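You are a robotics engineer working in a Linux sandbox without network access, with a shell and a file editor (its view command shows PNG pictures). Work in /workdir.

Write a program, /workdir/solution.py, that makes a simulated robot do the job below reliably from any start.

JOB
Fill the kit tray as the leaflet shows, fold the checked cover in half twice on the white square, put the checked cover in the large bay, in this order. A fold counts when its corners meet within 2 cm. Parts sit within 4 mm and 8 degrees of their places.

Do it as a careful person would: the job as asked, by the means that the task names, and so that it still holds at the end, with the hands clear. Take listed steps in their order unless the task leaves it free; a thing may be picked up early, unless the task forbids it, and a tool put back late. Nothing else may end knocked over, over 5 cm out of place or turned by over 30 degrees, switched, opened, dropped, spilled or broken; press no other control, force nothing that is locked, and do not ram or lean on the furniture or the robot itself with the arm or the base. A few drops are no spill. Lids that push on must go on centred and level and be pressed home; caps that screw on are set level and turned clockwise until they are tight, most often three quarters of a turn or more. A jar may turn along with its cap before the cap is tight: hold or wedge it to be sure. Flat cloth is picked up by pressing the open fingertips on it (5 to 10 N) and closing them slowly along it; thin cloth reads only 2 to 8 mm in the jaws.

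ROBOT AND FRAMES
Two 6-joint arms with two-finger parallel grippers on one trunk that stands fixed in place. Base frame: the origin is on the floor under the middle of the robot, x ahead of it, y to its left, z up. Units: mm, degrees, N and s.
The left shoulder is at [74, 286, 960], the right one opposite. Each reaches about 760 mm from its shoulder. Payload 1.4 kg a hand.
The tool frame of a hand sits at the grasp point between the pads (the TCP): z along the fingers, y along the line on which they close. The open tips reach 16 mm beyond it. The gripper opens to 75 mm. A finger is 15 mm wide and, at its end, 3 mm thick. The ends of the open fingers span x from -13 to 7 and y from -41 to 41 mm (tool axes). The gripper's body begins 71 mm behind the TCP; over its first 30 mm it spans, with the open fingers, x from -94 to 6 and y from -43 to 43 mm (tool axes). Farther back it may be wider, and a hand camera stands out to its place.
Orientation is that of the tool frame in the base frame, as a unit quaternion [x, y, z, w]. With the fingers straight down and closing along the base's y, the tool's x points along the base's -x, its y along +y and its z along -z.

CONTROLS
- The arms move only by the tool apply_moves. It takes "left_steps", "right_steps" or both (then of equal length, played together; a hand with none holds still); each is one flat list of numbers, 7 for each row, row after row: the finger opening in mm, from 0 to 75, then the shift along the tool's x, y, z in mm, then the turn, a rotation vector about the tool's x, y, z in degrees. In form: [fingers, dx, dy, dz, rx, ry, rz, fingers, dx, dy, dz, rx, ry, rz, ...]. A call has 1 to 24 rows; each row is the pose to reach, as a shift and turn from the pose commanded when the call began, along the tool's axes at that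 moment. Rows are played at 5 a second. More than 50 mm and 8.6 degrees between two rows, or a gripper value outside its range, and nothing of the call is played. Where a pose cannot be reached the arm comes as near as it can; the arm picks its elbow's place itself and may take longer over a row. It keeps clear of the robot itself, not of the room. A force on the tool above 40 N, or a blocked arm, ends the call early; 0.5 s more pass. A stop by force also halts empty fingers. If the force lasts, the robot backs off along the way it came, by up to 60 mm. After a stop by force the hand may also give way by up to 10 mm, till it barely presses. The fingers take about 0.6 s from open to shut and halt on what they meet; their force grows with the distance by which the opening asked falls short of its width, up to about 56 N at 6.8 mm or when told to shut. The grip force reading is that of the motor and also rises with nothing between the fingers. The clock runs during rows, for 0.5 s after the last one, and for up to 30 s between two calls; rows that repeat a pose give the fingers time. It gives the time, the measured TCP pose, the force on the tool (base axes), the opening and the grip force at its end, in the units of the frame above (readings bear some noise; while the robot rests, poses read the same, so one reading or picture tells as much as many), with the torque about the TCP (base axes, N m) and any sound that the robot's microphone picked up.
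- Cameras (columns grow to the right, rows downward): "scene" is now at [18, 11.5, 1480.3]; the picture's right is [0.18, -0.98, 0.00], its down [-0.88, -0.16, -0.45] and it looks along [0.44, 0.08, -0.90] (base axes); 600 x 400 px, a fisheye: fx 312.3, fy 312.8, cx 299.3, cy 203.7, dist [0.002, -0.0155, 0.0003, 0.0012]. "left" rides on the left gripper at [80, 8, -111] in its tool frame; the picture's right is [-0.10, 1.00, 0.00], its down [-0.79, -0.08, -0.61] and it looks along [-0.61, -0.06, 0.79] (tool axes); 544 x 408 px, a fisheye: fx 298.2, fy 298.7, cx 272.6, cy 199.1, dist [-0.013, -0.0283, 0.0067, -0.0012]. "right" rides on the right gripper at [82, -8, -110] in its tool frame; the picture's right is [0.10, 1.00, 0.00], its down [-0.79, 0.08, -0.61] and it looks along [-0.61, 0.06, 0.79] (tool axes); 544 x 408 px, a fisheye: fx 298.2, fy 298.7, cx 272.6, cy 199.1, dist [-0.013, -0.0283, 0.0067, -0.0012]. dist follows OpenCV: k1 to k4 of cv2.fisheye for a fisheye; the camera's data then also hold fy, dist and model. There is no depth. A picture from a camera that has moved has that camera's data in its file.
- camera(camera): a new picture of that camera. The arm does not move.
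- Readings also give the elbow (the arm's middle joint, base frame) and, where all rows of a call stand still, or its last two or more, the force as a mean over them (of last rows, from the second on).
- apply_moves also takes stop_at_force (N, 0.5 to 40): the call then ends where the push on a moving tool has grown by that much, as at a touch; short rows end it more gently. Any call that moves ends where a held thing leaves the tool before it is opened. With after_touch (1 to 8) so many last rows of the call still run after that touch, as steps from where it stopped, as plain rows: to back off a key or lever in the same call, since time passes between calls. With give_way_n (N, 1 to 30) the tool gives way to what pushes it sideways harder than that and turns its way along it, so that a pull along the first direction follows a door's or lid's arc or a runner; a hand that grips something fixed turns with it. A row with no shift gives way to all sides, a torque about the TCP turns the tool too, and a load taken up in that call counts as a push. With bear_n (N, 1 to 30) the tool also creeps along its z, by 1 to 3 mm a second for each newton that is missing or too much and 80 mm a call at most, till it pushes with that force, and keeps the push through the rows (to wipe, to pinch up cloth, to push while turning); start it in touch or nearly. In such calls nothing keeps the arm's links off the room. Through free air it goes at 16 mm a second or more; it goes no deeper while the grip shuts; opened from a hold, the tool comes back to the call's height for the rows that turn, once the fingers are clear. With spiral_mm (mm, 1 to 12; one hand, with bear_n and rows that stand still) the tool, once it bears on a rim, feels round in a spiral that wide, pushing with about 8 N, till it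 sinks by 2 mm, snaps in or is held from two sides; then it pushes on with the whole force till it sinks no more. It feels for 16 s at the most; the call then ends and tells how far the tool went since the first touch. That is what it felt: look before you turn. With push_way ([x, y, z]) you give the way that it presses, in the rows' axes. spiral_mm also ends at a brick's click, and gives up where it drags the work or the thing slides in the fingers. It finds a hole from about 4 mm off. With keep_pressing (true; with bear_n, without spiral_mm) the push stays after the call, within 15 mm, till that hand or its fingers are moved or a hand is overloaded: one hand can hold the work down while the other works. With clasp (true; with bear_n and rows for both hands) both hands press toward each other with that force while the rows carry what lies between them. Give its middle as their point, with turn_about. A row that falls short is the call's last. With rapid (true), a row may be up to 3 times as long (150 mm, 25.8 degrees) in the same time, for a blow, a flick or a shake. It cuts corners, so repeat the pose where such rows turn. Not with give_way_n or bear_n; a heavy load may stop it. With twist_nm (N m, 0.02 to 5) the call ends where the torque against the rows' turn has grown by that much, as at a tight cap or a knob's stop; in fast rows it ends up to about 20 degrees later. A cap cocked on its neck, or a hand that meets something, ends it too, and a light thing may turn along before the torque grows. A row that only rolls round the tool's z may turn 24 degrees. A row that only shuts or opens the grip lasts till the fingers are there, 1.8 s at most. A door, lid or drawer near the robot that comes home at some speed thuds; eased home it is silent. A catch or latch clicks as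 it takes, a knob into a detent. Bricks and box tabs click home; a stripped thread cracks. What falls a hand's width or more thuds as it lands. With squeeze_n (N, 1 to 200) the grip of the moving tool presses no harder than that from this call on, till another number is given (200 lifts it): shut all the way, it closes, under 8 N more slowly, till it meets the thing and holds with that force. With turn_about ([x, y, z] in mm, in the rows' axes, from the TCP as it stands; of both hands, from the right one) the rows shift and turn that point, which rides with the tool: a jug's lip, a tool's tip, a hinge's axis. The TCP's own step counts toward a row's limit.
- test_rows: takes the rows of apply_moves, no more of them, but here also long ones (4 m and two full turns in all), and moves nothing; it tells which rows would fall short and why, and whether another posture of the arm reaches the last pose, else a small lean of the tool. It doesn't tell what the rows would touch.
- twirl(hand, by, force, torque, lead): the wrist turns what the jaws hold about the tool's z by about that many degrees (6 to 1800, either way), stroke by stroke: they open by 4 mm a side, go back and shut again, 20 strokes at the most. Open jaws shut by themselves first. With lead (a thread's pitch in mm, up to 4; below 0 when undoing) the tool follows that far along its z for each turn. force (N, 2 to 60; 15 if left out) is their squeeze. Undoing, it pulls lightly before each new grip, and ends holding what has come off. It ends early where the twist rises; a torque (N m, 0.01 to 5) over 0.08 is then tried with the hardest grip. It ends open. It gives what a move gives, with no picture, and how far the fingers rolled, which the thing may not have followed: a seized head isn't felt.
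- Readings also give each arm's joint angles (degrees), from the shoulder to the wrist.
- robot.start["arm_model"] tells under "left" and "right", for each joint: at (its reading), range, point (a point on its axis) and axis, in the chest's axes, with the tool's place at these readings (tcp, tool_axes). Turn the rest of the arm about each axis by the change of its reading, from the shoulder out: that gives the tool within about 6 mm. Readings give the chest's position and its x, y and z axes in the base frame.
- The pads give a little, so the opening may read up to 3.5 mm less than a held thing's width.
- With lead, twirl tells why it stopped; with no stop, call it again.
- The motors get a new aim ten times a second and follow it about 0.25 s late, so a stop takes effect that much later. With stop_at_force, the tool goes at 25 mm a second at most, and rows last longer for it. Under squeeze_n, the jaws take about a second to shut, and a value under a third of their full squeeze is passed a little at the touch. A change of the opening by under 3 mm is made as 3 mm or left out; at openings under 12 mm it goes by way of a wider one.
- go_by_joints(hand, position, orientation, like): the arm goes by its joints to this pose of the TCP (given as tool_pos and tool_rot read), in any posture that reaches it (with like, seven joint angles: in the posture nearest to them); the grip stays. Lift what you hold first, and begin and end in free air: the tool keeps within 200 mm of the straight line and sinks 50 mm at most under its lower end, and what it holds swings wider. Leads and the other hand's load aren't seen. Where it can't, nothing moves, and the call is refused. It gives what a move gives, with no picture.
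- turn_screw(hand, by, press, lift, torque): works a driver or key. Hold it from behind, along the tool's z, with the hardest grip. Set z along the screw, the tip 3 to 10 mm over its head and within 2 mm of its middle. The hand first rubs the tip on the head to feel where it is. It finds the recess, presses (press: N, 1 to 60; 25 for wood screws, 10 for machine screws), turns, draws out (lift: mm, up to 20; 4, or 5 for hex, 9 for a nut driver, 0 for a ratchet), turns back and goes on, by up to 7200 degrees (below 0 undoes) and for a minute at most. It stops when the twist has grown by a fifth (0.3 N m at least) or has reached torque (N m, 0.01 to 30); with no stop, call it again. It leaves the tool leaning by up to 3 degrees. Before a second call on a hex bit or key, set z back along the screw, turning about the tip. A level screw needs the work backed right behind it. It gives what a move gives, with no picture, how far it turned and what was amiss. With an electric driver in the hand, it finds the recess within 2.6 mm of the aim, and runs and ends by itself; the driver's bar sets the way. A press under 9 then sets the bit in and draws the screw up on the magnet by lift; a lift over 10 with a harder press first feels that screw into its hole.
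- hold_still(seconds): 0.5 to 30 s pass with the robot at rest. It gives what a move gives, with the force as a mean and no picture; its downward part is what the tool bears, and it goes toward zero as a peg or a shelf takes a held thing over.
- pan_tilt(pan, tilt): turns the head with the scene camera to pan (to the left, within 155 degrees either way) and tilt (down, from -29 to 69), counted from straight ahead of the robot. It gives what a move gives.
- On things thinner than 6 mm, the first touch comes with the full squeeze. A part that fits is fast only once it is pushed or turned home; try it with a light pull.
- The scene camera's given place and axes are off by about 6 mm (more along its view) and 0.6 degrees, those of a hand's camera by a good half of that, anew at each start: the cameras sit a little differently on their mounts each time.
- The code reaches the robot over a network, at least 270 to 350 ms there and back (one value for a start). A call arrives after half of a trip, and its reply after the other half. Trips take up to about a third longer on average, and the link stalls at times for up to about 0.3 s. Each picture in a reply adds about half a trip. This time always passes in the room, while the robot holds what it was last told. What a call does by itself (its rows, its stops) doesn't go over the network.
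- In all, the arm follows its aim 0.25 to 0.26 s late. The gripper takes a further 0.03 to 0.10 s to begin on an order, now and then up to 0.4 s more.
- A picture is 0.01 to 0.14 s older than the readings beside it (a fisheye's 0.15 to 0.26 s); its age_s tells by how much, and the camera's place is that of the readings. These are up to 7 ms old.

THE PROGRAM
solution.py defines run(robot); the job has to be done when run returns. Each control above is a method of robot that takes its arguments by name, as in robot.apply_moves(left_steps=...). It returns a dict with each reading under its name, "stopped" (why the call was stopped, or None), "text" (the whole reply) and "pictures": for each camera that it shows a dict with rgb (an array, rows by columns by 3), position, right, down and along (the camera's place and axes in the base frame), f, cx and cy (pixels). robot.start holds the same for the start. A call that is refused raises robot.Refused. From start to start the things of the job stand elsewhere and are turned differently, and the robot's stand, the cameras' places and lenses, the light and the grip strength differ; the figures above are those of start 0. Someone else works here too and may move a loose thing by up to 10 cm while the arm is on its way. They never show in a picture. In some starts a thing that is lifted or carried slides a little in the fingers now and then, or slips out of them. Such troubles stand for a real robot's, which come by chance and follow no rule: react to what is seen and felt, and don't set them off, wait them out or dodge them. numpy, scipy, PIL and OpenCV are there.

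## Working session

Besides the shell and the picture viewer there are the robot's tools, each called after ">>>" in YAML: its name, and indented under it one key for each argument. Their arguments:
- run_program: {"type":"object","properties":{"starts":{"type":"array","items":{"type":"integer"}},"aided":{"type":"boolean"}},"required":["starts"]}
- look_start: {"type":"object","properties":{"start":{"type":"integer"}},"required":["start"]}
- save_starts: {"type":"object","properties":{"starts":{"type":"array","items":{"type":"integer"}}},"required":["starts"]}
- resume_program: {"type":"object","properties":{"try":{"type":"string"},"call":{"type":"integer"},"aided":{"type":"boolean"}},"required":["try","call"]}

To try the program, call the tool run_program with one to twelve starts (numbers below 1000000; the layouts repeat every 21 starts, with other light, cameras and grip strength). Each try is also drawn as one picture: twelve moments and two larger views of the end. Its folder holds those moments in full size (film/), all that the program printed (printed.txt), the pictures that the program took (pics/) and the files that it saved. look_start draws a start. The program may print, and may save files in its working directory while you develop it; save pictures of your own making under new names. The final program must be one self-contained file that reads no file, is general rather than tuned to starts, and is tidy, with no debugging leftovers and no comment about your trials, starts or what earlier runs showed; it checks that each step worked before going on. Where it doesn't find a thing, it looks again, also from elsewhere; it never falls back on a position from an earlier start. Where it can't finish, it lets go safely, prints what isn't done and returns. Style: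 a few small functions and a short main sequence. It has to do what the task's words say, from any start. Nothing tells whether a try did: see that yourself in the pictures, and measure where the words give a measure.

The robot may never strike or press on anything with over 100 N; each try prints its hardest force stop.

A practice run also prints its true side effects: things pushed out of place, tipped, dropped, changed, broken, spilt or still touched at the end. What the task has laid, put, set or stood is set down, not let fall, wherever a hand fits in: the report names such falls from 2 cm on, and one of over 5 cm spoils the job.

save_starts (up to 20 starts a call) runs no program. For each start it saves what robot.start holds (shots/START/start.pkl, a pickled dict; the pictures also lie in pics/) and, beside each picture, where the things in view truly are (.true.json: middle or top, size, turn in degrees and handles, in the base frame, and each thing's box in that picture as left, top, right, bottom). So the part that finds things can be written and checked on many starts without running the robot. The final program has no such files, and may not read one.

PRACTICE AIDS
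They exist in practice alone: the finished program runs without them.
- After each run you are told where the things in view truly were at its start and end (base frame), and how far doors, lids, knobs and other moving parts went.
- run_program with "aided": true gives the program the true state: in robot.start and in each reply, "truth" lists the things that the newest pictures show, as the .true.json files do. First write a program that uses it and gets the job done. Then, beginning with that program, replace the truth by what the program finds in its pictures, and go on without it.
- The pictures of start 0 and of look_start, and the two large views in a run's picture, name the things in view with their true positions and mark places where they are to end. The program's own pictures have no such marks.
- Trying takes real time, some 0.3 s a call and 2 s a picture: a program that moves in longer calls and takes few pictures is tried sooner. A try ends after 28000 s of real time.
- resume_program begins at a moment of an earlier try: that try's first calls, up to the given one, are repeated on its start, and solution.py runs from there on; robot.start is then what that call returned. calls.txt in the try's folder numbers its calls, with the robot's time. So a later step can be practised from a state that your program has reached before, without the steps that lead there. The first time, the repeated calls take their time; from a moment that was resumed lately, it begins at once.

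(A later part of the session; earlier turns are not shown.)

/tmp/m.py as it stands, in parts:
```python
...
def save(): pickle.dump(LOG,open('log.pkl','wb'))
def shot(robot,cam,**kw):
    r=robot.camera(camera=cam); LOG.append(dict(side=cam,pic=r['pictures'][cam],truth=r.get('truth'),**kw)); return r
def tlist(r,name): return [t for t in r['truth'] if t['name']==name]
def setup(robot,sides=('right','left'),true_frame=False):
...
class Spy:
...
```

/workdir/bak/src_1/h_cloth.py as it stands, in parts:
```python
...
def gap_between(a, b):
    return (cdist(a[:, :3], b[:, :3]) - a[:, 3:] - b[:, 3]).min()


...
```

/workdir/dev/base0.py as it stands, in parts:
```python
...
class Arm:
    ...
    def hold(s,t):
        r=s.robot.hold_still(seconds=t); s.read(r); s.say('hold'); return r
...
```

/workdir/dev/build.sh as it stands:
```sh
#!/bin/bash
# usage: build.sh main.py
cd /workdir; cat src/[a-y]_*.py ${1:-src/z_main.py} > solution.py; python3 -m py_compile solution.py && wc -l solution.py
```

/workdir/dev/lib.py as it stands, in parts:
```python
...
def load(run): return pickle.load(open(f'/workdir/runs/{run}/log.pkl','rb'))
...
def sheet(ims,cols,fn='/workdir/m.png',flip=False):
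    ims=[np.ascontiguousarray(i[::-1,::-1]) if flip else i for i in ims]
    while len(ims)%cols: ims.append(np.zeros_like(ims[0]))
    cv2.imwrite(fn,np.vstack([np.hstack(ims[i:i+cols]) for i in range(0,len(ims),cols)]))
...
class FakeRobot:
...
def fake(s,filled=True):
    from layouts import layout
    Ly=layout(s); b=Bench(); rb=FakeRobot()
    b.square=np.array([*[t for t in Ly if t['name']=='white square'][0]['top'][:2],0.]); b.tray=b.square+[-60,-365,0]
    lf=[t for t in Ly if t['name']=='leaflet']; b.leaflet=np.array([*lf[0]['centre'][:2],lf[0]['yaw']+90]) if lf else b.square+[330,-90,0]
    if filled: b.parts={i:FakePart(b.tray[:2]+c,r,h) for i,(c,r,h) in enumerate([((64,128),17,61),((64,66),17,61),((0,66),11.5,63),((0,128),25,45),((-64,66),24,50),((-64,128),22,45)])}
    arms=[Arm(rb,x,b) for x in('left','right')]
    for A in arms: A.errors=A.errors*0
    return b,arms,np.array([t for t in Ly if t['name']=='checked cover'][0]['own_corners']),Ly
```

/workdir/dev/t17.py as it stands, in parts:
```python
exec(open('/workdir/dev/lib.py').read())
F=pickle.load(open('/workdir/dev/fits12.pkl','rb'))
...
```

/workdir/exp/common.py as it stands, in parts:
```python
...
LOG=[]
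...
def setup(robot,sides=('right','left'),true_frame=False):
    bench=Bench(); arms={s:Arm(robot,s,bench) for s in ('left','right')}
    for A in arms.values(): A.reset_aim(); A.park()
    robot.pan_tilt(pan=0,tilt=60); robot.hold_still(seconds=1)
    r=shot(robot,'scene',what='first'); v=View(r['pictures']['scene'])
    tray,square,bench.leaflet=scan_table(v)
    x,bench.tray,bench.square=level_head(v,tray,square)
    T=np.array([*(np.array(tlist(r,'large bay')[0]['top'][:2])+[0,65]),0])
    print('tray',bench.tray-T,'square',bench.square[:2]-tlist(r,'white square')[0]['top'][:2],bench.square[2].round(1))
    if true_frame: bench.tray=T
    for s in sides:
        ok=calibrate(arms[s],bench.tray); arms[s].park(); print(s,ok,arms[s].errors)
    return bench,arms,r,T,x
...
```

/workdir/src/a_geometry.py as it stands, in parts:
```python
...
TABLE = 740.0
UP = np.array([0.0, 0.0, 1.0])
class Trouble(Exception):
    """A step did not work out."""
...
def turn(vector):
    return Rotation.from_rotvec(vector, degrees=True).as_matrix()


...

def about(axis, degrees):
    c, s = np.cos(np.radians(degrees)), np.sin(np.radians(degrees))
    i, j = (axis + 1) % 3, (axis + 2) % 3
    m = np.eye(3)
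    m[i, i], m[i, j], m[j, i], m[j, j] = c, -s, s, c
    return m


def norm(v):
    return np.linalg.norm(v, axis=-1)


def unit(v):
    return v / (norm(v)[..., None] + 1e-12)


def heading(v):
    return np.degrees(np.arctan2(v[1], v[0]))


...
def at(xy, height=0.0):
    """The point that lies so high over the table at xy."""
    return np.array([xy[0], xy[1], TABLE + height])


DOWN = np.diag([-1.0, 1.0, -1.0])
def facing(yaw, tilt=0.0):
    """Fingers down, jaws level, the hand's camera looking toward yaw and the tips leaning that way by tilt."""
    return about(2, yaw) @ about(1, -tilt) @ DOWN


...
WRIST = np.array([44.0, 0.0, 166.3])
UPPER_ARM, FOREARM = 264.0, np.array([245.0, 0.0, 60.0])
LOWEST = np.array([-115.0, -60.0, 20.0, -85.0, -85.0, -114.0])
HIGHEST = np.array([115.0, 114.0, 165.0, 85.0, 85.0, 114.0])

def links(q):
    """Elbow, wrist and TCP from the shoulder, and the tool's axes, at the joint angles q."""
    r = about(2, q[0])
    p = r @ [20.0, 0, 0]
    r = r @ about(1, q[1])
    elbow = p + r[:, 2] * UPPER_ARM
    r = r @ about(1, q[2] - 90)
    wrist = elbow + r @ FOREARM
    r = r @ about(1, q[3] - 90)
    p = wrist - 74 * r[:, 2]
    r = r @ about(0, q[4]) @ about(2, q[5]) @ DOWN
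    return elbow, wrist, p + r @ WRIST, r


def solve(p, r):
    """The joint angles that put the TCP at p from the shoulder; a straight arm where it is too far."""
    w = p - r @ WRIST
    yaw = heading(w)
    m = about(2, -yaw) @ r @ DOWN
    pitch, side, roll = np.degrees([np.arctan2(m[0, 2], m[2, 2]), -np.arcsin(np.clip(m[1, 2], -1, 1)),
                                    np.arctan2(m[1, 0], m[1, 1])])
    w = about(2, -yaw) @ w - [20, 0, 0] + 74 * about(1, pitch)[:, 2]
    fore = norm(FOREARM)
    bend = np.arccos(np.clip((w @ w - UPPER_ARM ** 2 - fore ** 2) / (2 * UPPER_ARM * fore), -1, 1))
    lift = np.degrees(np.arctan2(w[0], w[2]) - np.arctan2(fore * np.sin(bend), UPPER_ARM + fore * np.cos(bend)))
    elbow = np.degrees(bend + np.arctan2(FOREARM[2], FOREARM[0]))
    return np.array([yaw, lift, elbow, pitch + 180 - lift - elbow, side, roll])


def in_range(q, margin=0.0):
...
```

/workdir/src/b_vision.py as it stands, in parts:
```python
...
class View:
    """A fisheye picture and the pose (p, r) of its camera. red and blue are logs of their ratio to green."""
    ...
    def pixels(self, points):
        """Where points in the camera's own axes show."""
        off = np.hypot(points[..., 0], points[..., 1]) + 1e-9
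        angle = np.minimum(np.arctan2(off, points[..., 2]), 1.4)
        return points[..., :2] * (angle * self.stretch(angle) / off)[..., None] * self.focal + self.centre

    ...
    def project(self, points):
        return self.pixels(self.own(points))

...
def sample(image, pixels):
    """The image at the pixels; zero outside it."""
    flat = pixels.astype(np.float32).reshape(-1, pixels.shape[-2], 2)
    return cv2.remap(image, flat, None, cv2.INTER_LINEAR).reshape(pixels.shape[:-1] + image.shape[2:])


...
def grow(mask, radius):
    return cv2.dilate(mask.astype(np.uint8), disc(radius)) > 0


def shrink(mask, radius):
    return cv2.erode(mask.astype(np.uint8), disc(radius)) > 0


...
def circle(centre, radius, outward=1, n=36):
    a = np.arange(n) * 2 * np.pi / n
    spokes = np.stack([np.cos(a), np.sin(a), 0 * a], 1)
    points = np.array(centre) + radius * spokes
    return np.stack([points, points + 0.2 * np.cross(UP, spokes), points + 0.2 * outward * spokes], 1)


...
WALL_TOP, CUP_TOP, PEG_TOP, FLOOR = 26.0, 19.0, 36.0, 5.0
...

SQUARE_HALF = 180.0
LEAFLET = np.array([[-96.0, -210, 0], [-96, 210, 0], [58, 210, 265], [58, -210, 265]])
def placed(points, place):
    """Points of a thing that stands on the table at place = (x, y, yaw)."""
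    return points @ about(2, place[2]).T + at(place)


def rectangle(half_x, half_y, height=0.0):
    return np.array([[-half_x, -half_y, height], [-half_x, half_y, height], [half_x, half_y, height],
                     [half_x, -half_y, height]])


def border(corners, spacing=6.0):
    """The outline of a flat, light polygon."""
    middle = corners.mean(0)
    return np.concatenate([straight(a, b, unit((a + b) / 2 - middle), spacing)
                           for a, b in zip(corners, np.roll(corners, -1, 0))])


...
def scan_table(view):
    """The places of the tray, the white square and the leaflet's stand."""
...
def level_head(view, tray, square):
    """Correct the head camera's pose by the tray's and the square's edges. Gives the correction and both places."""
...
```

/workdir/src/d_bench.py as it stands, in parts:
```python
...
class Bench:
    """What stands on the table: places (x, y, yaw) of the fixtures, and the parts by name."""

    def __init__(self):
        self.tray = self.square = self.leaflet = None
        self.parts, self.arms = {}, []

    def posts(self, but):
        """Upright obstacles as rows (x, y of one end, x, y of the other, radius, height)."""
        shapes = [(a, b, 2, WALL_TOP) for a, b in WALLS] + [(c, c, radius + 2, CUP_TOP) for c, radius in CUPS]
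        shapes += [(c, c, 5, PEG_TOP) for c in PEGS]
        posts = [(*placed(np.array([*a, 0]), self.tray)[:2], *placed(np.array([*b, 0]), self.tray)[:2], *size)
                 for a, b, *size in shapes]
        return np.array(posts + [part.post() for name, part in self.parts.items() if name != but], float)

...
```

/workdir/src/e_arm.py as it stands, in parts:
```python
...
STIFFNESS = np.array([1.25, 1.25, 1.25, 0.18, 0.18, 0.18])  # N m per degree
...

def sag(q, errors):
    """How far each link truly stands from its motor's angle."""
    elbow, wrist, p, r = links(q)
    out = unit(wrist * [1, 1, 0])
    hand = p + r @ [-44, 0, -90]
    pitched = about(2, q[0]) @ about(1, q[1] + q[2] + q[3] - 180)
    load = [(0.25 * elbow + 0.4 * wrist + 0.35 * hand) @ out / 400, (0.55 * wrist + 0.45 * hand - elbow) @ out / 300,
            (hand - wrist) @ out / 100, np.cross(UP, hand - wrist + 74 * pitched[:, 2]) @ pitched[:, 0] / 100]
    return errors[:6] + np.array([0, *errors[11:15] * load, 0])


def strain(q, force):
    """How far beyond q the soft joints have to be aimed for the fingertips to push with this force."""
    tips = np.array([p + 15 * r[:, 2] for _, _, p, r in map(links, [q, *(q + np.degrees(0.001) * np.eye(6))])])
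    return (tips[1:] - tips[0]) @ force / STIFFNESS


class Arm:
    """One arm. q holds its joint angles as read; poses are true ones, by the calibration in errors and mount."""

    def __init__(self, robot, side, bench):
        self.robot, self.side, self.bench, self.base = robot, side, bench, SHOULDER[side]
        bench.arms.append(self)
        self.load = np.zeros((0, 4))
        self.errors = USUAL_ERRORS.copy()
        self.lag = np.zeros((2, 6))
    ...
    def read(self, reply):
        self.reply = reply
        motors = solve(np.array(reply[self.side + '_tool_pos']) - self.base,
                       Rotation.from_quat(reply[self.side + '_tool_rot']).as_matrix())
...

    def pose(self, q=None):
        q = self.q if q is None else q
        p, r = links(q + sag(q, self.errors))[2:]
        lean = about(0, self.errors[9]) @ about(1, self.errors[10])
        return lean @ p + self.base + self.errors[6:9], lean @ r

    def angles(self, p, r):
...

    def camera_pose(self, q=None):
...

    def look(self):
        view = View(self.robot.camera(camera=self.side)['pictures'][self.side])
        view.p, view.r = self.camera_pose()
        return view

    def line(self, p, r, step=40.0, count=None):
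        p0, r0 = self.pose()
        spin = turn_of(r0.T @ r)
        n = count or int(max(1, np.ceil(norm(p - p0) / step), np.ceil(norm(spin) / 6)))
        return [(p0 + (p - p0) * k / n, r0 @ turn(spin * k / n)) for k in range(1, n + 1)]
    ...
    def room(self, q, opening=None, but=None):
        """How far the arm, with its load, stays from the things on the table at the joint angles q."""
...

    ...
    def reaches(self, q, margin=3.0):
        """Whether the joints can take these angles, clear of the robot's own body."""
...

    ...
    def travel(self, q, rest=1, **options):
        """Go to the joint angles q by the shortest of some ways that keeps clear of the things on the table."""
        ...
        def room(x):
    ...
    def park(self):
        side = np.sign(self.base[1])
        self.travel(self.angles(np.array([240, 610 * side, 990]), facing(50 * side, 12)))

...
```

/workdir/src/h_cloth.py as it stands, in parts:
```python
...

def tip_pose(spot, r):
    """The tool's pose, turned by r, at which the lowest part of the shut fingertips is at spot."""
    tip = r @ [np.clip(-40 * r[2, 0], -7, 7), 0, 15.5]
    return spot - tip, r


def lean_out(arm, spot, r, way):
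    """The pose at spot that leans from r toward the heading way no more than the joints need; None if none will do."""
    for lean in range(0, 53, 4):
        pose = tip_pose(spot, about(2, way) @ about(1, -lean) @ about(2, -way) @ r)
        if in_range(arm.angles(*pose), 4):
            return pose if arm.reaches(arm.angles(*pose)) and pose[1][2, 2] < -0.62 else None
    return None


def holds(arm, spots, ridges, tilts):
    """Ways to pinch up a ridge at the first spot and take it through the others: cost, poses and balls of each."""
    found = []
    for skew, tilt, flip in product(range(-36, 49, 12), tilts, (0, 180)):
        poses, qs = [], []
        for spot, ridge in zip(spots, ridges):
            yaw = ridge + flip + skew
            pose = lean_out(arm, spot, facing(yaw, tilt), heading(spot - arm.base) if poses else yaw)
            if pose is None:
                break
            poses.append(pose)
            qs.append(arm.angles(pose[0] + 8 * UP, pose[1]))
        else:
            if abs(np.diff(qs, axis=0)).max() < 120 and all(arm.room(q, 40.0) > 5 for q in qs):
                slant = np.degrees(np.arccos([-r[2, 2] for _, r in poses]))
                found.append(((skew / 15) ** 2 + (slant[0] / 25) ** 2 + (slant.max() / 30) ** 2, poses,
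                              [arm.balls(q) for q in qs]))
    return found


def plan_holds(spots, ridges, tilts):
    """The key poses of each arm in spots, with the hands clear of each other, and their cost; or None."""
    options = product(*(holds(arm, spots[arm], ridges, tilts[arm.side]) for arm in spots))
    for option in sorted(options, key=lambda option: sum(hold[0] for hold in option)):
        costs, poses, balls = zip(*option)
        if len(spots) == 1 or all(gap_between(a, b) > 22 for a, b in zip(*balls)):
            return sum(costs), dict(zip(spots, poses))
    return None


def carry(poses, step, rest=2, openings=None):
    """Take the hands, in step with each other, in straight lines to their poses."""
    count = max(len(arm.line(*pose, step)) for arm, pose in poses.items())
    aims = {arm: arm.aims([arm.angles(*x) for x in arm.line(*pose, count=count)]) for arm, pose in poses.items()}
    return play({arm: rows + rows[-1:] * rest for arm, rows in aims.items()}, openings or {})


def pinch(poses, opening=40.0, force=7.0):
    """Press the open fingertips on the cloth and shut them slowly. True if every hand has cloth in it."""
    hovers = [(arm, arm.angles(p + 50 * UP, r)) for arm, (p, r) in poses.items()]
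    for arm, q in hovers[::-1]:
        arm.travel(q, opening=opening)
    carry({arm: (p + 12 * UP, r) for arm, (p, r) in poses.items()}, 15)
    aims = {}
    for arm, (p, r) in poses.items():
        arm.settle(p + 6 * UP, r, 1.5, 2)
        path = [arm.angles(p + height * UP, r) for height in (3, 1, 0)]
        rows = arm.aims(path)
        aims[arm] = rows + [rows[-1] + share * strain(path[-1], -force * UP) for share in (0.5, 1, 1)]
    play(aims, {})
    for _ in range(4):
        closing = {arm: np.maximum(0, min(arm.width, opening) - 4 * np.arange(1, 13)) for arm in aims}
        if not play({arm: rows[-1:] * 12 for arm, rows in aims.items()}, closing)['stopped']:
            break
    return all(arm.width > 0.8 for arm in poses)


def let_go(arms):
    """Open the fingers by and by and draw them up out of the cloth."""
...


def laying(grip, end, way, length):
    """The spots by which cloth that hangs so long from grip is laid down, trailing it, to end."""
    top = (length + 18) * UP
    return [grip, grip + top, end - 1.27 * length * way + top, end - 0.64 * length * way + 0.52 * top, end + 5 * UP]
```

```bash
cd /workdir; python3 - <<'E'
s=open('src/d_bench.py').read()
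s=s.replace('''    def __init__(self):
        self.tray = self.square = self.leaflet = None
''','''    def __init__(self, robot):
        self.robot, self.head_error = robot, np.zeros(6)
        self.tray = self.square = self.leaflet = None
''')
s=s.replace('''    def posts(self''','''    def look(self):
        """The head's view of the table, with the arms out of its way."""
        for arm in self.arms:
            arm.park()
        view = View(self.robot.camera(camera='scene')['pictures']['scene'])
        view.p, view.r = view.p + self.head_error[:3], turn(self.head_error[3:]) @ view.r
        return view

    def posts(self''')
open('src/d_bench.py','w').write(s)
s=open('src/e_arm.py').read()
s=s.replace('''        self.travel(self.angles(np.array([240, 610 * side, 990]), facing(50 * side, 12)))''','''        q = self.angles(np.array([240, 610 * side, 990]), facing(50 * side, 12))
        if abs(q - self.q).max() > 4:
            self.travel(q)''')
open('src/e_arm.py','w').write(s)
s=open('dev/lib.py').read()
s=s.replace("b=Bench(); rb=FakeRobot()","rb=FakeRobot(); b=Bench(rb)")
open('dev/lib.py','w').write(s)
s=open('exp/common.py').read()
s=s.replace("bench=Bench();","bench=Bench(robot);")
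s=s.replace("    T=np.array","    bench.head_error=x\n    T=np.array")
s=s.replace("print(s,ok,arms[s].errors)","ok or print(s,ok,arms[s].errors)")
s=s.replace("    print('tray',","    LOG.append(dict(what='frame',tray=bench.tray,T=T,fix=x,square=bench.square))\n    0 and print('tray',")
open('exp/common.py','w').write(s)
E
cat > src/c_cover.py <<'E'


# ---------------------------------------------------------------- finding the cover

def from_above(view, image, middle, half, step, height=2.0):
    """The image as it would show straight from above on a level round middle, and the places of its pixels."""
    offsets = np.arange(-half, half + 0.1, step)
    grid = at(middle, height) + np.stack(np.meshgrid(offsets, offsets, [0], indexing='ij'), -1)[:, :, 0]
    return sample(image.astype(np.float32), view.project(grid)), grid


class Cover:
    """The cover as it lies near middle: its outline, four corners (anticlockwise), sides and how well it fills them."""

    def __init__(self, view, middle):
        shade, grid = from_above(view, -view.red * (abs(view.blue) < 0.35), middle, 400, 1.5)
        mask = shrink(grow(shade > 0.28, 9), 9)
        contours = cv2.findContours(mask.astype(np.uint8), cv2.RETR_EXTERNAL, cv2.CHAIN_APPROX_NONE)[0]
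        if not contours or max(map(cv2.contourArea, contours)) < 3000:
            raise Trouble('the cover is not in sight')
        columns, rows = max(contours, key=cv2.contourArea)[:, 0].T
        self.outline = grid[rows, columns] - 2 * UP
        flat = self.outline[:, :2].astype(np.float32)
        box = np.array([at(xy) for xy in cv2.boxPoints(cv2.minAreaRect(flat))])
        self.middle = box.mean(0)
        box = np.array(sorted(box, key=lambda corner: heading(corner - self.middle)))
        self.sides = np.sort(norm(box[:2] - box[1:3]))
        self.filled = cv2.contourArea(flat) / self.sides.prod()
        self.corners = np.array([self.corner(box[k], box[k - 1], box[k - 3]) for k in range(4)])

    def corner(self, near, before, after):
        """Where the edges meet that run from near the one point toward the other two."""
        axes = unit(np.array([before, after]) - near)
        own = (self.outline - near) @ axes.T
        lines = []
        for along, across in (own.T, own.T[::-1]):
            edge = (along > across + 10) & (along < 75) & (across < 35)
            lines.append(np.polyfit(along[edge], across[edge], 1) if edge.sum() > 8 else (0, 0))
        (a, b), (c, d) = lines
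        return near + np.linalg.solve([[-a, 1], [1, -c]], [b, d]) @ axes

    def crossing(self, point, way):
        """Where a line from a point within the cover leaves it."""
        offsets = self.outline - point
        edge = (abs(offsets @ np.cross(UP, way)) < 12) & (offsets @ way > 0)
        return point + way * np.median(offsets[edge] @ way)
E
cat > dev/t26.py <<'E'
import sys; sys.path.insert(0,'/workdir/dev')
from lib import *
for run in ('020_start1','020_start0','019_start0','018_start6','014_start2','014_start11','014_start10','014_start5','014_start16'):
  LG=load(run)
  v=View(LG[0]['pic']); tray,square,lf=scan_table(v); x,tray,square=level_head(v,tray,square)
  T=np.array([*(np.array([t for t in LG[0]['truth'] if t['name']=='large bay'][0]['top'][:2])+[0,65]),0])
  for l in LG:
    if l.get('side')=='scene' and l['what'] in ('first','1done','2done','folded'):
        v=View(l['pic']); v.p=v.p+x[:3]; v.r=turn(x[3:])@v.r
        c=Cover(v,square); k=np.array([t for t in l['truth'] if t['name']=='checked cover'][0]['own_corners'])
        C=(c.corners-at(tray))@about(2,tray[2])+at(T)
        print(run,l['what'],c.sides.round(),round(c.filled,2),[(C[norm(C-p).argmin()]-p)[:2].round().astype(int).tolist() for p in k])
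E
python3 dev/t26.py
```

```text
020_start1 first [299. 307.] 0.91 [[1, -8], [1, 3], [-6, 4], [-8, -11]]
020_start1 1done [146. 306.] 0.87 [[0, -8], [-4, -7], [-5, 2], [-6, -1]]
020_start1 2done [151. 169.] 0.69 [[-4, -3], [45, 5], [37, 16], [56, -42]]
020_start0 first [301. 307.] 0.91 [[0, -9], [1, 0], [-4, 3], [-8, -9]]
020_start0 1done [149. 303.] 0.89 [[3, -5], [0, -5], [-6, 0], [-4, -1]]
020_start0 2done [156. 163.] 0.82 [[22, -22], [2, 5], [-5, 0], [33, -19]]
019_start0 first [300. 307.] 0.91 [[1, -10], [2, 1], [-3, 4], [-8, -10]]
019_start0 1done [149. 302.] 0.88 [[-1, -7], [-2, -6], [-4, 0], [-3, -1]]
019_start0 2done [145. 303.] 0.88 [[3, -7], [0, -4], [-4, 0], [0, -1]]
018_start6 first [301. 307.] 0.91 [[2, -7], [1, 2], [-5, 5], [-8, -10]]
018_start6 folded [146. 305.] 0.87 [[-2, -8], [0, -2], [-3, 3], [-4, -1]]
014_start2 first [298. 305.] 0.91 [[1, -13], [2, 1], [-7, 4], [-10, -11]]
014_start11 first [305. 311.] 0.91 [[12, -1], [-1, 6], [-15, 7], [-2, 0]]
014_start10 first [301. 305.] 0.93 [[8, -6], [-1, 1], [-4, 2], [-4, -11]]
014_start5 first [300. 308.] 0.91 [[2, -7], [0, 1], [-9, 2], [-8, -13]]
014_start16 first [299. 307.] 0.9 [[2, -7], [1, 3], [-8, 3], [-8, -13]]
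```

```bash
cd /workdir; cat > dev/t27.py <<'E'
import sys; sys.path.insert(0,'/workdir/dev')
from lib import *
ims=[]
for run in ('020_start1','014_start11','014_start2'):
  LG=load(run)
  v=View(LG[0]['pic']); tray,square,lf=scan_table(v); x,tray,square=level_head(v,tray,square)
  T=np.array([*(np.array([t for t in LG[0]['truth'] if t['name']=='large bay'][0]['top'][:2])+[0,65]),0])
  for l in LG[:1]:
        v=View(l['pic']); v.p=v.p+x[:3]; v.r=turn(x[3:])@v.r
        c=Cover(v,square); k=np.array([t for t in l['truth'] if t['name']=='checked cover'][0]['own_corners'])
        k=(k-at(T))@about(2,tray[2]).T+at(tray)
        im,g=from_above(v,v.rgb,c.middle,220,.75); im=im.astype(np.uint8)[...,::-1].copy()
        px=lambda p: tuple(int(round(a)) for a in ((p-g[0,0])[1::-1]/.75))
        for p in c.outline: im[px(p)[::-1]]=(0,0,255)
        for p in c.corners: cv2.circle(im,px(p),3,(0,0,0),1)
        for p in k: cv2.circle(im,px(p),3,(255,0,255),-1)
        ims.append(im)
sheet(ims,3,flip=True)
E
python3 dev/t27.py
```

```text
(no output)
```

View /workdir/m.png

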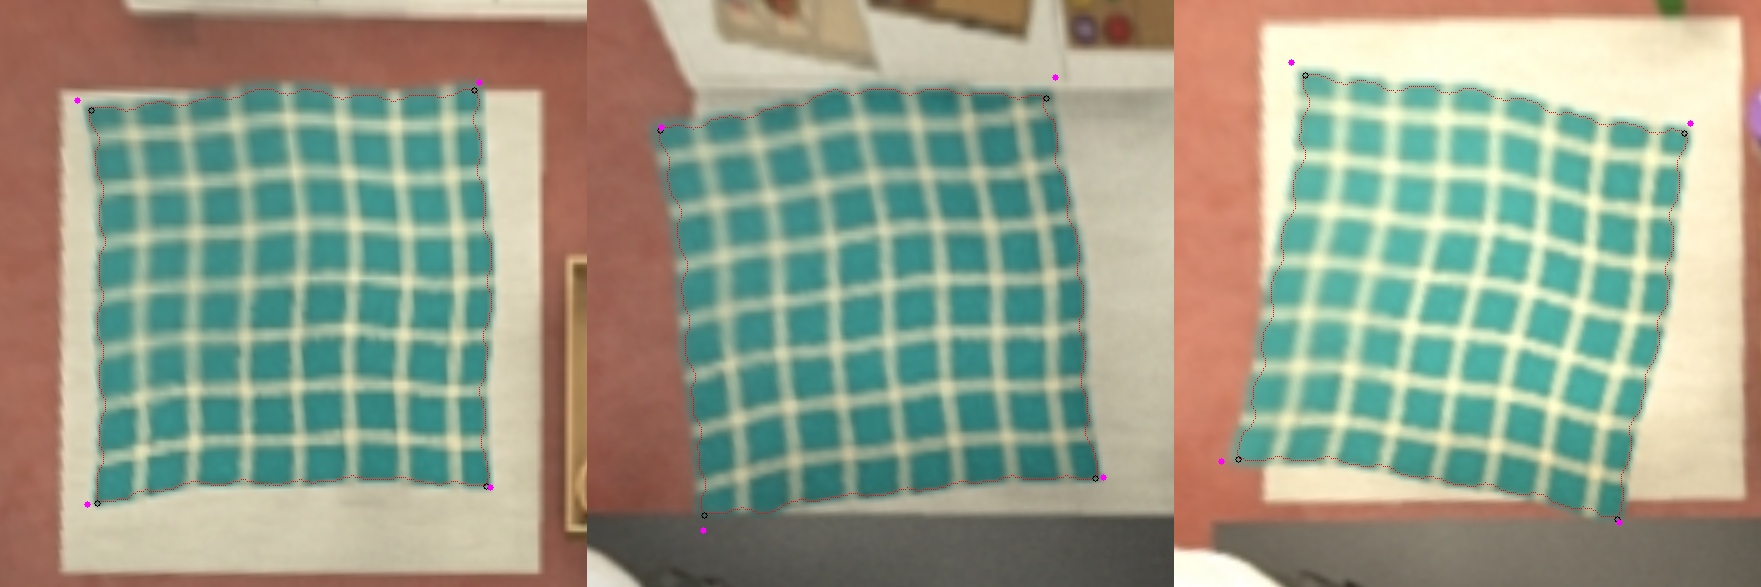

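```bash
cd /workdir; cat > dev/t28.py <<'E'
import sys; sys.path.insert(0,'/workdir/dev')
from lib import *
import lib,os
D=[]
for run in sorted(os.listdir('runs')):
  if run<'012' or not os.path.exists(f'runs/{run}/log.pkl'): continue
  LG=load(run)
  if not isinstance(LG,list): continue
  l=[l for l in LG if isinstance(l,dict) and l.get('side')=='scene']
  if not l or not l[0].get('truth'): continue
  l=l[0]; s=run.split('start')[1]
  if s in [d[0] for d in D]: continue
  v=View(l['pic']); tray,square,lf=scan_table(v)
  tr=lambda n: np.array([t for t in l['truth'] if t['name']==n][0]['top'][:2])
  D.append((s,v,tray,square,tr('white square')-tr('large bay')-[0,65],lf))
for half in (180,181.5,182.5):
    lib.SQUARE_HALF=half; row=[]
    for s,v,tray,square,d,lf in D:
        x,t,q=level_head(v,tray,square); row.append('%s:%s z%.0f'%(s,((q-t)[:2]@about(2,t[2])[:2,:2]-d).round(1),x[2]))
    print(half,' '.join(row))
print([(s,(lf-square).round()) for s,v,tray,square,d,lf in D])
E
python3 dev/t28.py
```

```text
180 12:[-1.  -1.8] z3 4:[-1.5 -2.7] z-6 5:[-0.9 -3.5] z-2 0:[-1.5 -3. ] z-12 10:[-1.3 -2.7] z-8 11:[20.8 -0.5] z-0 16:[-1.8 -3. ] z-4 2:[-2.5 -3. ] z-4 1:[-0.5 -3.2] z-2 6:[-2. -2.] z-9
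181.5 12:[-0.3  0.3] z4 4:[-0.6 -0.5] z-2 5:[ 0.1 -1.5] z1 0:[ 0.1 -0.9] z-8 10:[-0.3 -0.6] z-5 11:[19.4  1. ] z-0 16:[-0.8 -0.9] z-0 2:[-1.7 -0.9] z-2 1:[ 0.8 -1.2] z2 6:[-0.7 -0.1] z-6
182.5 12:[-0.   1.7] z6 4:[-0.2  1. ] z-0 5:[ 1.  -0.2] z3 0:[1.1 0.5] z-5 10:[0.2 1. ] z-3 11:[18.5  1.9] z-0 16:[-0.1  0.5] z3 2:[-0.9  0.6] z-0 1:[1.6 0.4] z5 6:[0.3 1.2] z-4
[('12', array([ 341., -153.,    3.])), ('4', array([ 353., -150.,    2.])), ('5', array([299., -99.,  -3.])), ('0', array([ 350., -123.,    2.])), ('10', array([308., -87.,  -3.])), ('11', array([236., -36.,   2.])), ('16', array([ 332., -114.,    3.])), ('2', array([ 350., -135.,    3.])), ('1', array([320., -87.,   2.])), ('6', array([311., -72.,  -3.]))]
```

```bash
cd /workdir; python3 - <<'E'
s=open('src/b_vision.py').read()
s=s.replace("SQUARE_HALF = 180.0","SQUARE_HALF = 182.0")
open('src/b_vision.py','w').write(s)
s=open('src/c_cover.py').read()
s=s.replace("shrink(grow(shade > 0.28, 9), 9)","shrink(grow(shade > 0.19, 16), 16)")
open('src/c_cover.py','w').write(s)
s=open('src/h_cloth.py').read()
s=s[:s.index('def laying(')]
s+='''def laying(grip, end, way, length, over=0.0):
    """The spots by which cloth that hangs so long from grip is carried over things and laid down, trailing, to end."""
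    top, start = (length + 18) * UP, end - 1.27 * length * way
    lift = [grip + top + over * UP] + [start + top + over * UP] * (over > 0)
    return [grip, *lift, start + top, (start + end) / 2 + 0.52 * top, end + 5 * UP]


def lay(plan):
    """Pinch the cover at the plan's first poses and take it through the others. False if the grip did not hold."""
    grip, lifted, *passing, last = [dict(zip(plan, poses)) for poses in zip(*plan.values())]
    held = pinch(grip)
    if held:
        carry({arm: (p + 30 * UP, r) for arm, (p, r) in grip.items()}, 10)
        held = holding(plan)
    if held:
        carry(lifted, 13, rest=3)
        for poses in passing[:-1]:
            carry(poses, 25, rest=5)
        carry(passing[-1], 12, rest=0)
        carry(last, 12)
        held = holding(plan)
    else:
        carry({arm: (p + 5 * UP, r) for arm, (p, r) in grip.items()}, 10)
    let_go(plan)
    return held


def cheapest(plans):
    return min((plan for plan in plans if plan), key=lambda plan: plan[0], default=None)


def overhang(bench, middle, way, half):
    """How far a rectangle that lies at middle, turned toward way, stands out over the white square."""
    corners = placed(rectangle(*half), (*middle[:2], heading(way)))
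    return max(0.0, abs((corners - at(bench.square))[:, :2]).max() - SQUARE_HALF)


def plan_second_fold(bench, far, near):
    """Holds by which the strip is taken up across its middle, from far to near, and laid down double."""
    left, right = bench.arms
    ridge, plans = unit(far - near), []
    for sense, ahead, back in product((1, -1), (70, 40), (0, 40)):
        way = sense * np.cross(UP, ridge)
        shift = way * ahead - ridge * back
        grips = {left: far - 14 * ridge - 17 * way, right: near + 19 * ridge - 17 * way}
        plan = plan_holds({arm: laying(grip, grip + shift, way, 165) for arm, grip in grips.items()},
                          [heading(ridge)] * 5, dict(left=(-24,), right=(30, 40)))
        if plan and not overhang(bench, (far + near) / 2 + shift - 70 * way, way, (85, 85)):
            plans.append((plan[0] + 0.01 * norm(shift), plan[1], way))
    return cheapest(plans)


def plan_first_fold(bench, cover):
    """Holds by which the cover is taken up across its middle and laid down double, well placed for the next fold."""
    left, right = bench.arms
    a, b, c, d = max((np.roll(cover.corners, k, 0) for k in range(4)), key=lambda k: (k[1] - k[0])[0])
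    ahead = unit(b - a + c - d)
    ridge, middle = np.cross(UP, ahead), cover.corners.mean(0) + ahead
    grips = {arm: cover.crossing(middle, side * ridge) - 14 * side * ridge for arm, side in ((left, 1), (right, -1))}
    span, plans = norm(grips[left] - grips[right]), []
    for yaw, shift in product((40, 25, 10), (-80, -40, 0, 40)):
        out, along, _ = about(2, yaw).T
        middle = at(bench.square) + [shift, -18, 0]
        over = overhang(bench, middle, out, (72, 150))
        ends = {left: middle - 68 * out + span / 2 * along, right: middle - 68 * out - span / 2 * along}
        plan = over < 45 and plan_holds({arm: laying(grips[arm], ends[arm], -out, 150) for arm in ends},
                                        [heading(ridge)] * 2 + [yaw + 90] * 3, dict(left=(0, -15), right=(0,)))
        later = plan and plan_second_fold(bench, middle + 75 * out, middle - 68 * out)
        if later:
            plans.append((plan[0] + later[0] + (over / 20) ** 2, plan[1], out))
    return cheapest(plans)


def crease(cover, out):
    """The far and near end of the line that halves the strip, whose open side lies toward out."""
    a, b = sorted(cover.corners, key=lambda corner: corner @ out)[2:]
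    ridge = np.cross(unit(a - b), UP)
    ridge *= np.sign(ridge @ out)
    middle = (a + b) / 2 - 70 * ridge
    return cover.crossing(middle, ridge), cover.crossing(middle, -ridge)


def plan_stowing(bench, cover, loose):
    """A hold by which the folded cover is taken at its loose corners, which lie toward loose, and laid in the bay."""
    corner = max(cover.corners, key=lambda corner: corner @ loose)
    outward = unit(corner - cover.middle)
    bay, plans = placed(np.array([0, -65, FLOOR]), bench.tray), []
    for arm, yaw in product(bench.arms, bench.tray[2] + np.array([45, 135, 225, 315])):
        way = about(2, yaw)[:, 0]
        spots = laying(corner - 34 * outward + 2 * UP, bay + 68 * way + 4 * UP, way, 170, 55)
        plans.append(plan_holds({arm: spots}, [heading(outward) + 90] * 2 + [yaw + 90] * 4, {arm.side: (0, 15)}))
    return cheapest(plans)
'''
s=s.replace("    return all(arm.width > 0.8 for arm in poses)\n","    return holding(poses)\n")
s=s.replace("def pinch(","def holding(arms):\n    return all(arm.width > 0.8 for arm in arms)\n\n\ndef pinch(")
open('src/h_cloth.py','w').write(s)
E
cat > dev/t29.py <<'E'
import sys; sys.path.insert(0,'/workdir/dev')
from lib import *
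def desc(res):
    if res is None: return '-'
    return '%.0f:'%res[0]+','.join('%s%+d/%d'%(A.side[0],heading(np.cross(P[0][1][:,1],UP)),np.degrees(np.arcsin(-P[0][1][2,0]))) for A,P in res[1].items())
class FC(Cover):
    def __init__(s,k):
        s.middle=k.mean(0); s.corners=np.array(sorted(k,key=lambda c: heading(c-s.middle))); s.outline=border(s.corners,2)[:,0]
for s in eval(sys.argv[1]):
    b,(L,R),k,_=fake(s); sx,sy=b.square[:2]; k[:,2]=TABLE; t=time.time()
    if s==4: k-=[60,50,0]
    r1=plan_first_fold(b,FC(k)); t1=time.time()-t
    if not r1: print(s,sx,sy,'none'); continue
    out=r1[2]; e=np.mean([P[-1][0] for P in r1[1].values()],0); mid=at(e)+68*out
    r2=plan_second_fold(b,mid+75*out,mid-68*out); way=r2[2]
    e=at(np.mean([P[-1][0] for P in r2[1].values()],0))-70*way
    r3=plan_stowing(b,FC(placed(rectangle(73,73),(*e[:2],heading(out)))),out-way)
    print(s,sx,sy,desc(r1),'th',round(heading(out)),(mid[:2]-[sx,sy]).round(),'|',desc(r2),round(heading(way)),(e[:2]-[sx,sy]).round(),'|',desc(r3),round(t1),'s',flush=True)
E
(python3 dev/t29.py "(0,1,2,4,3)" > /tmp/a.txt & python3 dev/t29.py "(11,14,16,17,12)" > /tmp/b.txt; wait); cat /tmp/a.txt /tmp/b.txt
```

```text
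0 435.0 140.0 8:l-104/0,r+75/0 th 40 [-40. -18.] | 6:l+40/-24,r+40/39 -50 [-67.  20.] | 6:r+7/43 72 s
1 435.0 190.0 10:l-88/0,r+91/16 th 40 [-40. -18.] | 7:l+40/-24,r+52/39 -50 [-67.  20.] | 2:l-5/0 60 s
2 385.0 290.0 22:l-88/-14,r+79/20 th 25 [-41. -17.] | 18:l+61/-24,r+61/39 115 [-17. -59.] | 0:l+70/0 32 s
4 485.0 290.0 22:l-82/0,r+85/28 th 10 [-81. -17.] | 18:l+58/-24,r+21/39 100 [-69. -64.] | 1:l+55/0 14 s
3 385.0 240.0 17:l-42/-14,r+101/39 th 40 [-41. -17.] | 8:l+52/-24,r+52/39 130 [ -8. -51.] | 0:l+85/0 37 s
11 335.0 240.0 16:l-71/-14,r+96/16 th 40 [ 39. -17.] | 11:l+76/-24,r+40/29 -50 [  1. -27.] | 0:l-5/0 23 s
14 385.0 240.0 12:l-88/-14,r+103/3 th 40 [ -1. -17.] | 8:l+64/-24,r+40/29 -50 [-39. -26.] | 1:l-5/0 43 s
16 385.0 190.0 9:l-78/-14,r+101/0 th 40 [ -1. -17.] | 7:l+40/-24,r+52/39 -50 [-28.  21.] | 1:l-5/0 56 s
17 385.0 140.0 8:l-90/-14,r+89/0 th 40 [ -1. -17.] | 6:l+40/-24,r+40/39 -50 [-28.  21.] | 3:l-5/14 57 s
12 385.0 290.0 22:l-93/-14,r+74/20 th 25 [-41. -17.] | 18:l+61/-24,r+61/39 115 [-17. -59.] | 0:l+70/0 33 s
```

```bash
cd /workdir; cp -r src bak/src_2; python3 - <<'E'
s=open('src/a_geometry.py').read()
a=s.index('def about('); b=s.index('def norm(')
s=s[:a]+'''def about(axis, degrees):
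    c, s = np.cos(np.radians(degrees)), np.sin(np.radians(degrees))
    i, j = (axis + 1) % 3, (axis + 2) % 3
    m = np.zeros(np.shape(c) + (3, 3))
    m[..., axis, axis], m[..., i, i], m[..., i, j], m[..., j, i], m[..., j, j] = 1, c, -s, s, c
    return m


def dot(a, b):
    return (a * b).sum(-1)


'''+s[b:]
s=s.replace("return np.degrees(np.arctan2(v[1], v[0]))","return np.degrees(np.arctan2(v[..., 1], v[..., 0]))")
a=s.index('def links(')
s=s[:a]+'''def links(q):
    """Elbow, wrist and TCP from the shoulder, and the tool's axes, at the joint angles q (or at many such)."""
    yaw, lift, bend, pitch, side, roll = np.moveaxis(q, -1, 0)
    r = about(2, yaw)
    elbow = 20 * r[..., 0] + (r @ about(1, lift))[..., 2] * UPPER_ARM
    wrist = elbow + r @ about(1, lift + bend - 90) @ FOREARM
    r = r @ about(1, lift + bend + pitch - 180)
    tool = r @ about(0, side) @ about(2, roll) @ DOWN
    return elbow, wrist, wrist - 74 * r[..., 2] + tool @ WRIST, tool


def solve(p, r):
    """The joint angles that put the TCP at p from the shoulder; a straight arm where it is too far."""
    w = p - r @ WRIST
    yaw = heading(w)
    m = about(2, -yaw) @ r @ DOWN
    pitch, side, roll = np.degrees([np.arctan2(m[..., 0, 2], m[..., 2, 2]), -np.arcsin(np.clip(m[..., 1, 2], -1, 1)),
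                                    np.arctan2(m[..., 1, 0], m[..., 1, 1])])
    out, up = norm(w[..., :2]) - 20 + 74 * np.sin(np.radians(pitch)), w[..., 2] + 74 * np.cos(np.radians(pitch))
    fore = norm(FOREARM)
    bend = np.arccos(np.clip((out ** 2 + up ** 2 - UPPER_ARM ** 2 - fore ** 2) / (2 * UPPER_ARM * fore), -1, 1))
    lift = np.degrees(np.arctan2(out, up) - np.arctan2(fore * np.sin(bend), UPPER_ARM + fore * np.cos(bend)))
    elbow = np.degrees(bend + np.arctan2(FOREARM[2], FOREARM[0]))
    return np.stack([yaw, lift, elbow, pitch + 180 - lift - elbow, side, roll], -1)


def in_range(q, margin=0.0):
    return ((q > LOWEST + margin) & (q < HIGHEST - margin)).all(-1)
'''
open('src/a_geometry.py','w').write(s)
s=open('src/e_arm.py').read()
a=s.index('def sag('); b=s.index('class Arm')
s=s[:a]+'''def sag(q, errors):
    """How far each link truly stands from its motor's angle."""
    elbow, wrist, p, r = links(q)
    out = unit(wrist * [1, 1, 0])
    hand = p + r @ [-44, 0, -90]
    pitched = about(2, q[..., 0]) @ about(1, q[..., 1:4].sum(-1) - 180)
    arm = hand - wrist + 74 * pitched[..., 2]
    load = np.zeros(q.shape)
    load[..., 1] = dot(0.25 * elbow + 0.4 * wrist + 0.35 * hand, out) / 400
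    load[..., 2] = dot(0.55 * wrist + 0.45 * hand - elbow, out) / 300
    load[..., 3] = dot(hand - wrist, out) / 100
    load[..., 4] = (arm[..., 0] * pitched[..., 1, 0] - arm[..., 1] * pitched[..., 0, 0]) / 100
    return errors[:6] + load * [0, *errors[11:15], 0]


def strain(q, force):
    """How far beyond q the soft joints have to be aimed for the fingertips to push with this force."""
    _, _, p, r = links(q + np.degrees(0.001) * np.eye(7, 6))
    tips = p + 15 * r[..., 2]
    return (tips[:6] - tips[6]) @ force / STIFFNESS


'''+s[b:]
s=s.replace("return lean @ p + self.base","return p @ lean.T + self.base")
open('src/e_arm.py','w').write(s)
s=open('src/h_cloth.py').read()
a=s.index('def tip_pose('); b=s.index('def plan_holds(')
s=s[:a]+'''def tip_pose(spot, r):
    """The tool's pose, turned by r, at which the lowest part of the shut fingertips is at spot."""
    return spot - np.clip(-40 * r[..., 2:, 0], -7, 7) * r[..., 0] - 15.5 * r[..., 2], r


def holds(arm, spots, ridges, tilts):
    """Ways to pinch up a ridge at the first spot and take it through the others: cost, poses and joint angles.

    The hand leans outward no more than the arm's reach needs, at the first spot with its jaws level."""
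    skew, tilt, flip = np.array(list(product(range(-36, 49, 12), tilts, (0, 180)))).T[..., None, None]
    spots, leans = np.array(spots)[:, None], np.arange(0, 53, 4)
    yaw = np.array(ridges)[:, None] + flip + skew
    way = np.where(np.arange(len(spots))[:, None] > 0, heading(spots - arm.base), yaw)
    p, r = tip_pose(spots, about(2, way) @ about(1, -leans) @ about(2, -way) @ facing(yaw, tilt))
    qs = arm.angles(p + 4 * UP, r)
    usable = in_range(qs, 4) & (r[..., 2, 2] < -0.62)
    found = []
    for k in np.flatnonzero(usable.any(2).all(1)):
        least = k, np.arange(len(spots)), usable[k].argmax(1)
        slant = np.degrees(np.arccos(np.clip(-r[least][:, 2, 2], -1, 1)))
        if abs(np.diff(qs[least], axis=0)).max() < 120:
            found.append(((skew[k].item() / 15) ** 2 + (slant[0] / 25) ** 2 + (slant.max() / 30) ** 2,
                          list(zip(p[least], r[least])), qs[least]))
    return found


def plan_holds(spots, ridges, tilts, dearest=np.inf):
    """The cheapest holds that keep the arms clear of all and of each other: their cost and poses; or None."""
    options = {arm: holds(arm, spots[arm], ridges, tilts[arm.side]) for arm in spots}

    @lru_cache(None)
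    def balls(arm, k):
        qs = options[arm][k][2]
        return all(arm.reaches(q) and arm.room(q, 40.0) > 1 for q in qs[::-1]) and [arm.balls(q) for q in qs]
    choices = product(*([(arm, k) for k in range(len(options[arm]))] for arm in spots))
    for cost, choice in sorted(((sum(options[arm][k][0] for arm, k in c), c) for c in choices), key=lambda c: c[0]):
        if cost < dearest and all(balls(*hold) for hold in choice):
            if len(choice) == 1 or all(gap_between(a, b) > 22 for a, b in zip(balls(*choice[0]), balls(*choice[1]))):
                return cost, {arm: options[arm][k][1] for arm, k in choice}
    return None


'''+s[s.index('def carry('):]
s=s.replace('''        plan = plan_holds({arm: laying(grip, grip + shift, way, 165) for arm, grip in grips.items()},
                          [heading(ridge)] * 5, dict(left=(-24,), right=(30, 40)))
        if plan and not overhang(bench, (far + near) / 2 + shift - 70 * way, way, (85, 85)):
''','''        plan = not overhang(bench, (far + near) / 2 + shift - 70 * way, way, (85, 85)) and plan_holds(
            {arm: laying(grip, grip + shift, way, 165) for arm, grip in grips.items()}, [heading(ridge)] * 5,
            dict(left=(-24,), right=(30, 40)), min((plan[0] for plan in plans), default=np.inf))
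        if plan:
''')
open('src/h_cloth.py','w').write(s)
E
(python3 dev/t29.py "(0,2,4)" > /tmp/a.txt & python3 dev/t29.py "(11,14,17)" > /tmp/b.txt; wait); cat /tmp/a.txt /tmp/b.txt
```

```text
0 435.0 140.0 8:l-104/0,r+75/0 th 40 [-40. -18.] | 6:l+40/-24,r+40/39 -50 [-67.  20.] | 6:r+7/43 19 s
2 385.0 290.0 23:l+79/0,r+103/20 th 25 [ -0. -18.] | 17:l+73/-24,r+37/39 115 [ 23. -60.] | 0:l+70/0 5 s
4 485.0 290.0 22:l-82/0,r+85/28 th 10 [-81. -17.] | 18:l+58/-24,r+21/39 100 [-69. -64.] | 1:l+54/0 1 s
11 335.0 240.0 12:l-71/0,r+96/16 th 40 [ 40. -18.] | 8:l+64/-24,r+40/29 -50 [  2. -27.] | 0:l-5/0 4 s
14 385.0 240.0 13:l-88/0,r+103/3 th 40 [  0. -18.] | 10:l+52/-24,r+64/39 130 [ 14. -29.] | 0:l+85/0 7 s
17 385.0 140.0 8:l-90/0,r+89/0 th 40 [  0. -18.] | 6:l+39/-24,r+39/39 -50 [-27.  20.] | 3:l-5/0 14 s
```

```bash
cd /workdir; cat > exp/clothlib.py <<'E'
def truth(robot,tag):
    r=shot(robot,'scene',what=tag); c=tlist(r,'checked cover')
    return np.array(c[0]['own_corners']),c[0]
def desc(res):
    if res is None: return '-'
    return '%.0f:'%res[0]+','.join('%s%+d/%d'%(A.side[0],heading(np.cross(P[0][1][:,1],UP)),np.degrees(np.arcsin(-P[0][1][2,0]))) for A,P in res[1].items())
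TAG=['']
def handshot(A,tag):
    shot(A.robot,A.side,what=TAG[0]+tag,campose=A.camera_pose(),pose=A.pose(),width=A.width)
_pinch,_let_go,_carry=pinch,let_go,carry
def pinch(poses,**kw):
    ok=_pinch(poses,**kw); print('  pinch',[(A.width,(A.pose()[0]-poses[A][0]).round().astype(int).tolist()) for A in poses],end=' ')
    for A in poses: handshot(A,'pinch')
    return ok
def carry(poses,step,**kw):
    if step==15:
        for A in poses: handshot(A,'hover')
    r=_carry(poses,step,**kw)
    if step==13:
        for A in poses: handshot(A,'hang')
    return r
def let_go(arms):
    print('end',[A.width for A in arms])
    for A in arms: handshot(A,'laid')
    _let_go(arms)
def report(k,way,c):
    B=np.array([way,np.cross(UP,way)]); d=(k-k[3])@B.T
    print('  =>',TAG[0],d[:3].round().astype(int).tolist(),'max %.0f'%norm(k[:,None]-k).max(),'top',c['top_z']-740,'open',c['lies_open'])
def drag(bench,cover):
    L=bench.arms[0]; shift=at(bench.square)+[-45,-35,0]-cover.middle; way=unit(shift); grip=cover.crossing(cover.middle,way)-40*way
    plan=plan_holds({L:[grip,grip+shift+3*UP]},[heading(way)+90]*2,dict(left=(0,)))
    pinch({L:plan[1][L][0]}); carry({L:plan[1][L][1]},10); let_go([L])
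E
cat > exp/cloth4.py <<'E'
def run(robot):
  try:
    robot=Spy(robot)
    bench,arms,r,T,x=setup(robot); L,R=arms['left'],arms['right']
    cover=Cover(bench.look(),bench.square); plan=plan_first_fold(bench,cover)
    if not plan:
        TAG[0]='0'; drag(bench,cover); cover=Cover(bench.look(),bench.square); truth(robot,'0done'); plan=plan_first_fold(bench,cover)
    TAG[0]='1'; out=plan[2]; print(desc(plan),'th',round(heading(out)),end=''); lay(plan[1])
    cover=Cover(bench.look(),bench.square); k,c=truth(robot,'1done'); B=np.array([-out,np.cross(UP,-out)])
    print('  => 1',((k[0]-k[3])@B.T).round(),((k[1]-k[2])@B.T).round(),cover.sides.round())
    far,near=crease(cover,out); plan=plan_second_fold(bench,far,near); way=plan[2]
    TAG[0]='2'; print(desc(plan),'way',round(heading(way)),'w',round(norm(far-near)),end=''); lay(plan[1])
    cover=Cover(bench.look(),bench.square); k,c=truth(robot,'2done'); report(k,way,c)
    plan=plan_stowing(bench,cover,out-way); TAG[0]='3'; print(desc(plan),end=''); lay(plan[1])
    bench.look(); k,c=truth(robot,'3done'); report(k,np.array([1.,0,0]),c)
  finally: save()
E
cat exp/common.py exp/clothlib.py exp/cloth4.py > /tmp/m.py; dev/build.sh /tmp/m.py
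```

```text
1058 solution.py
```

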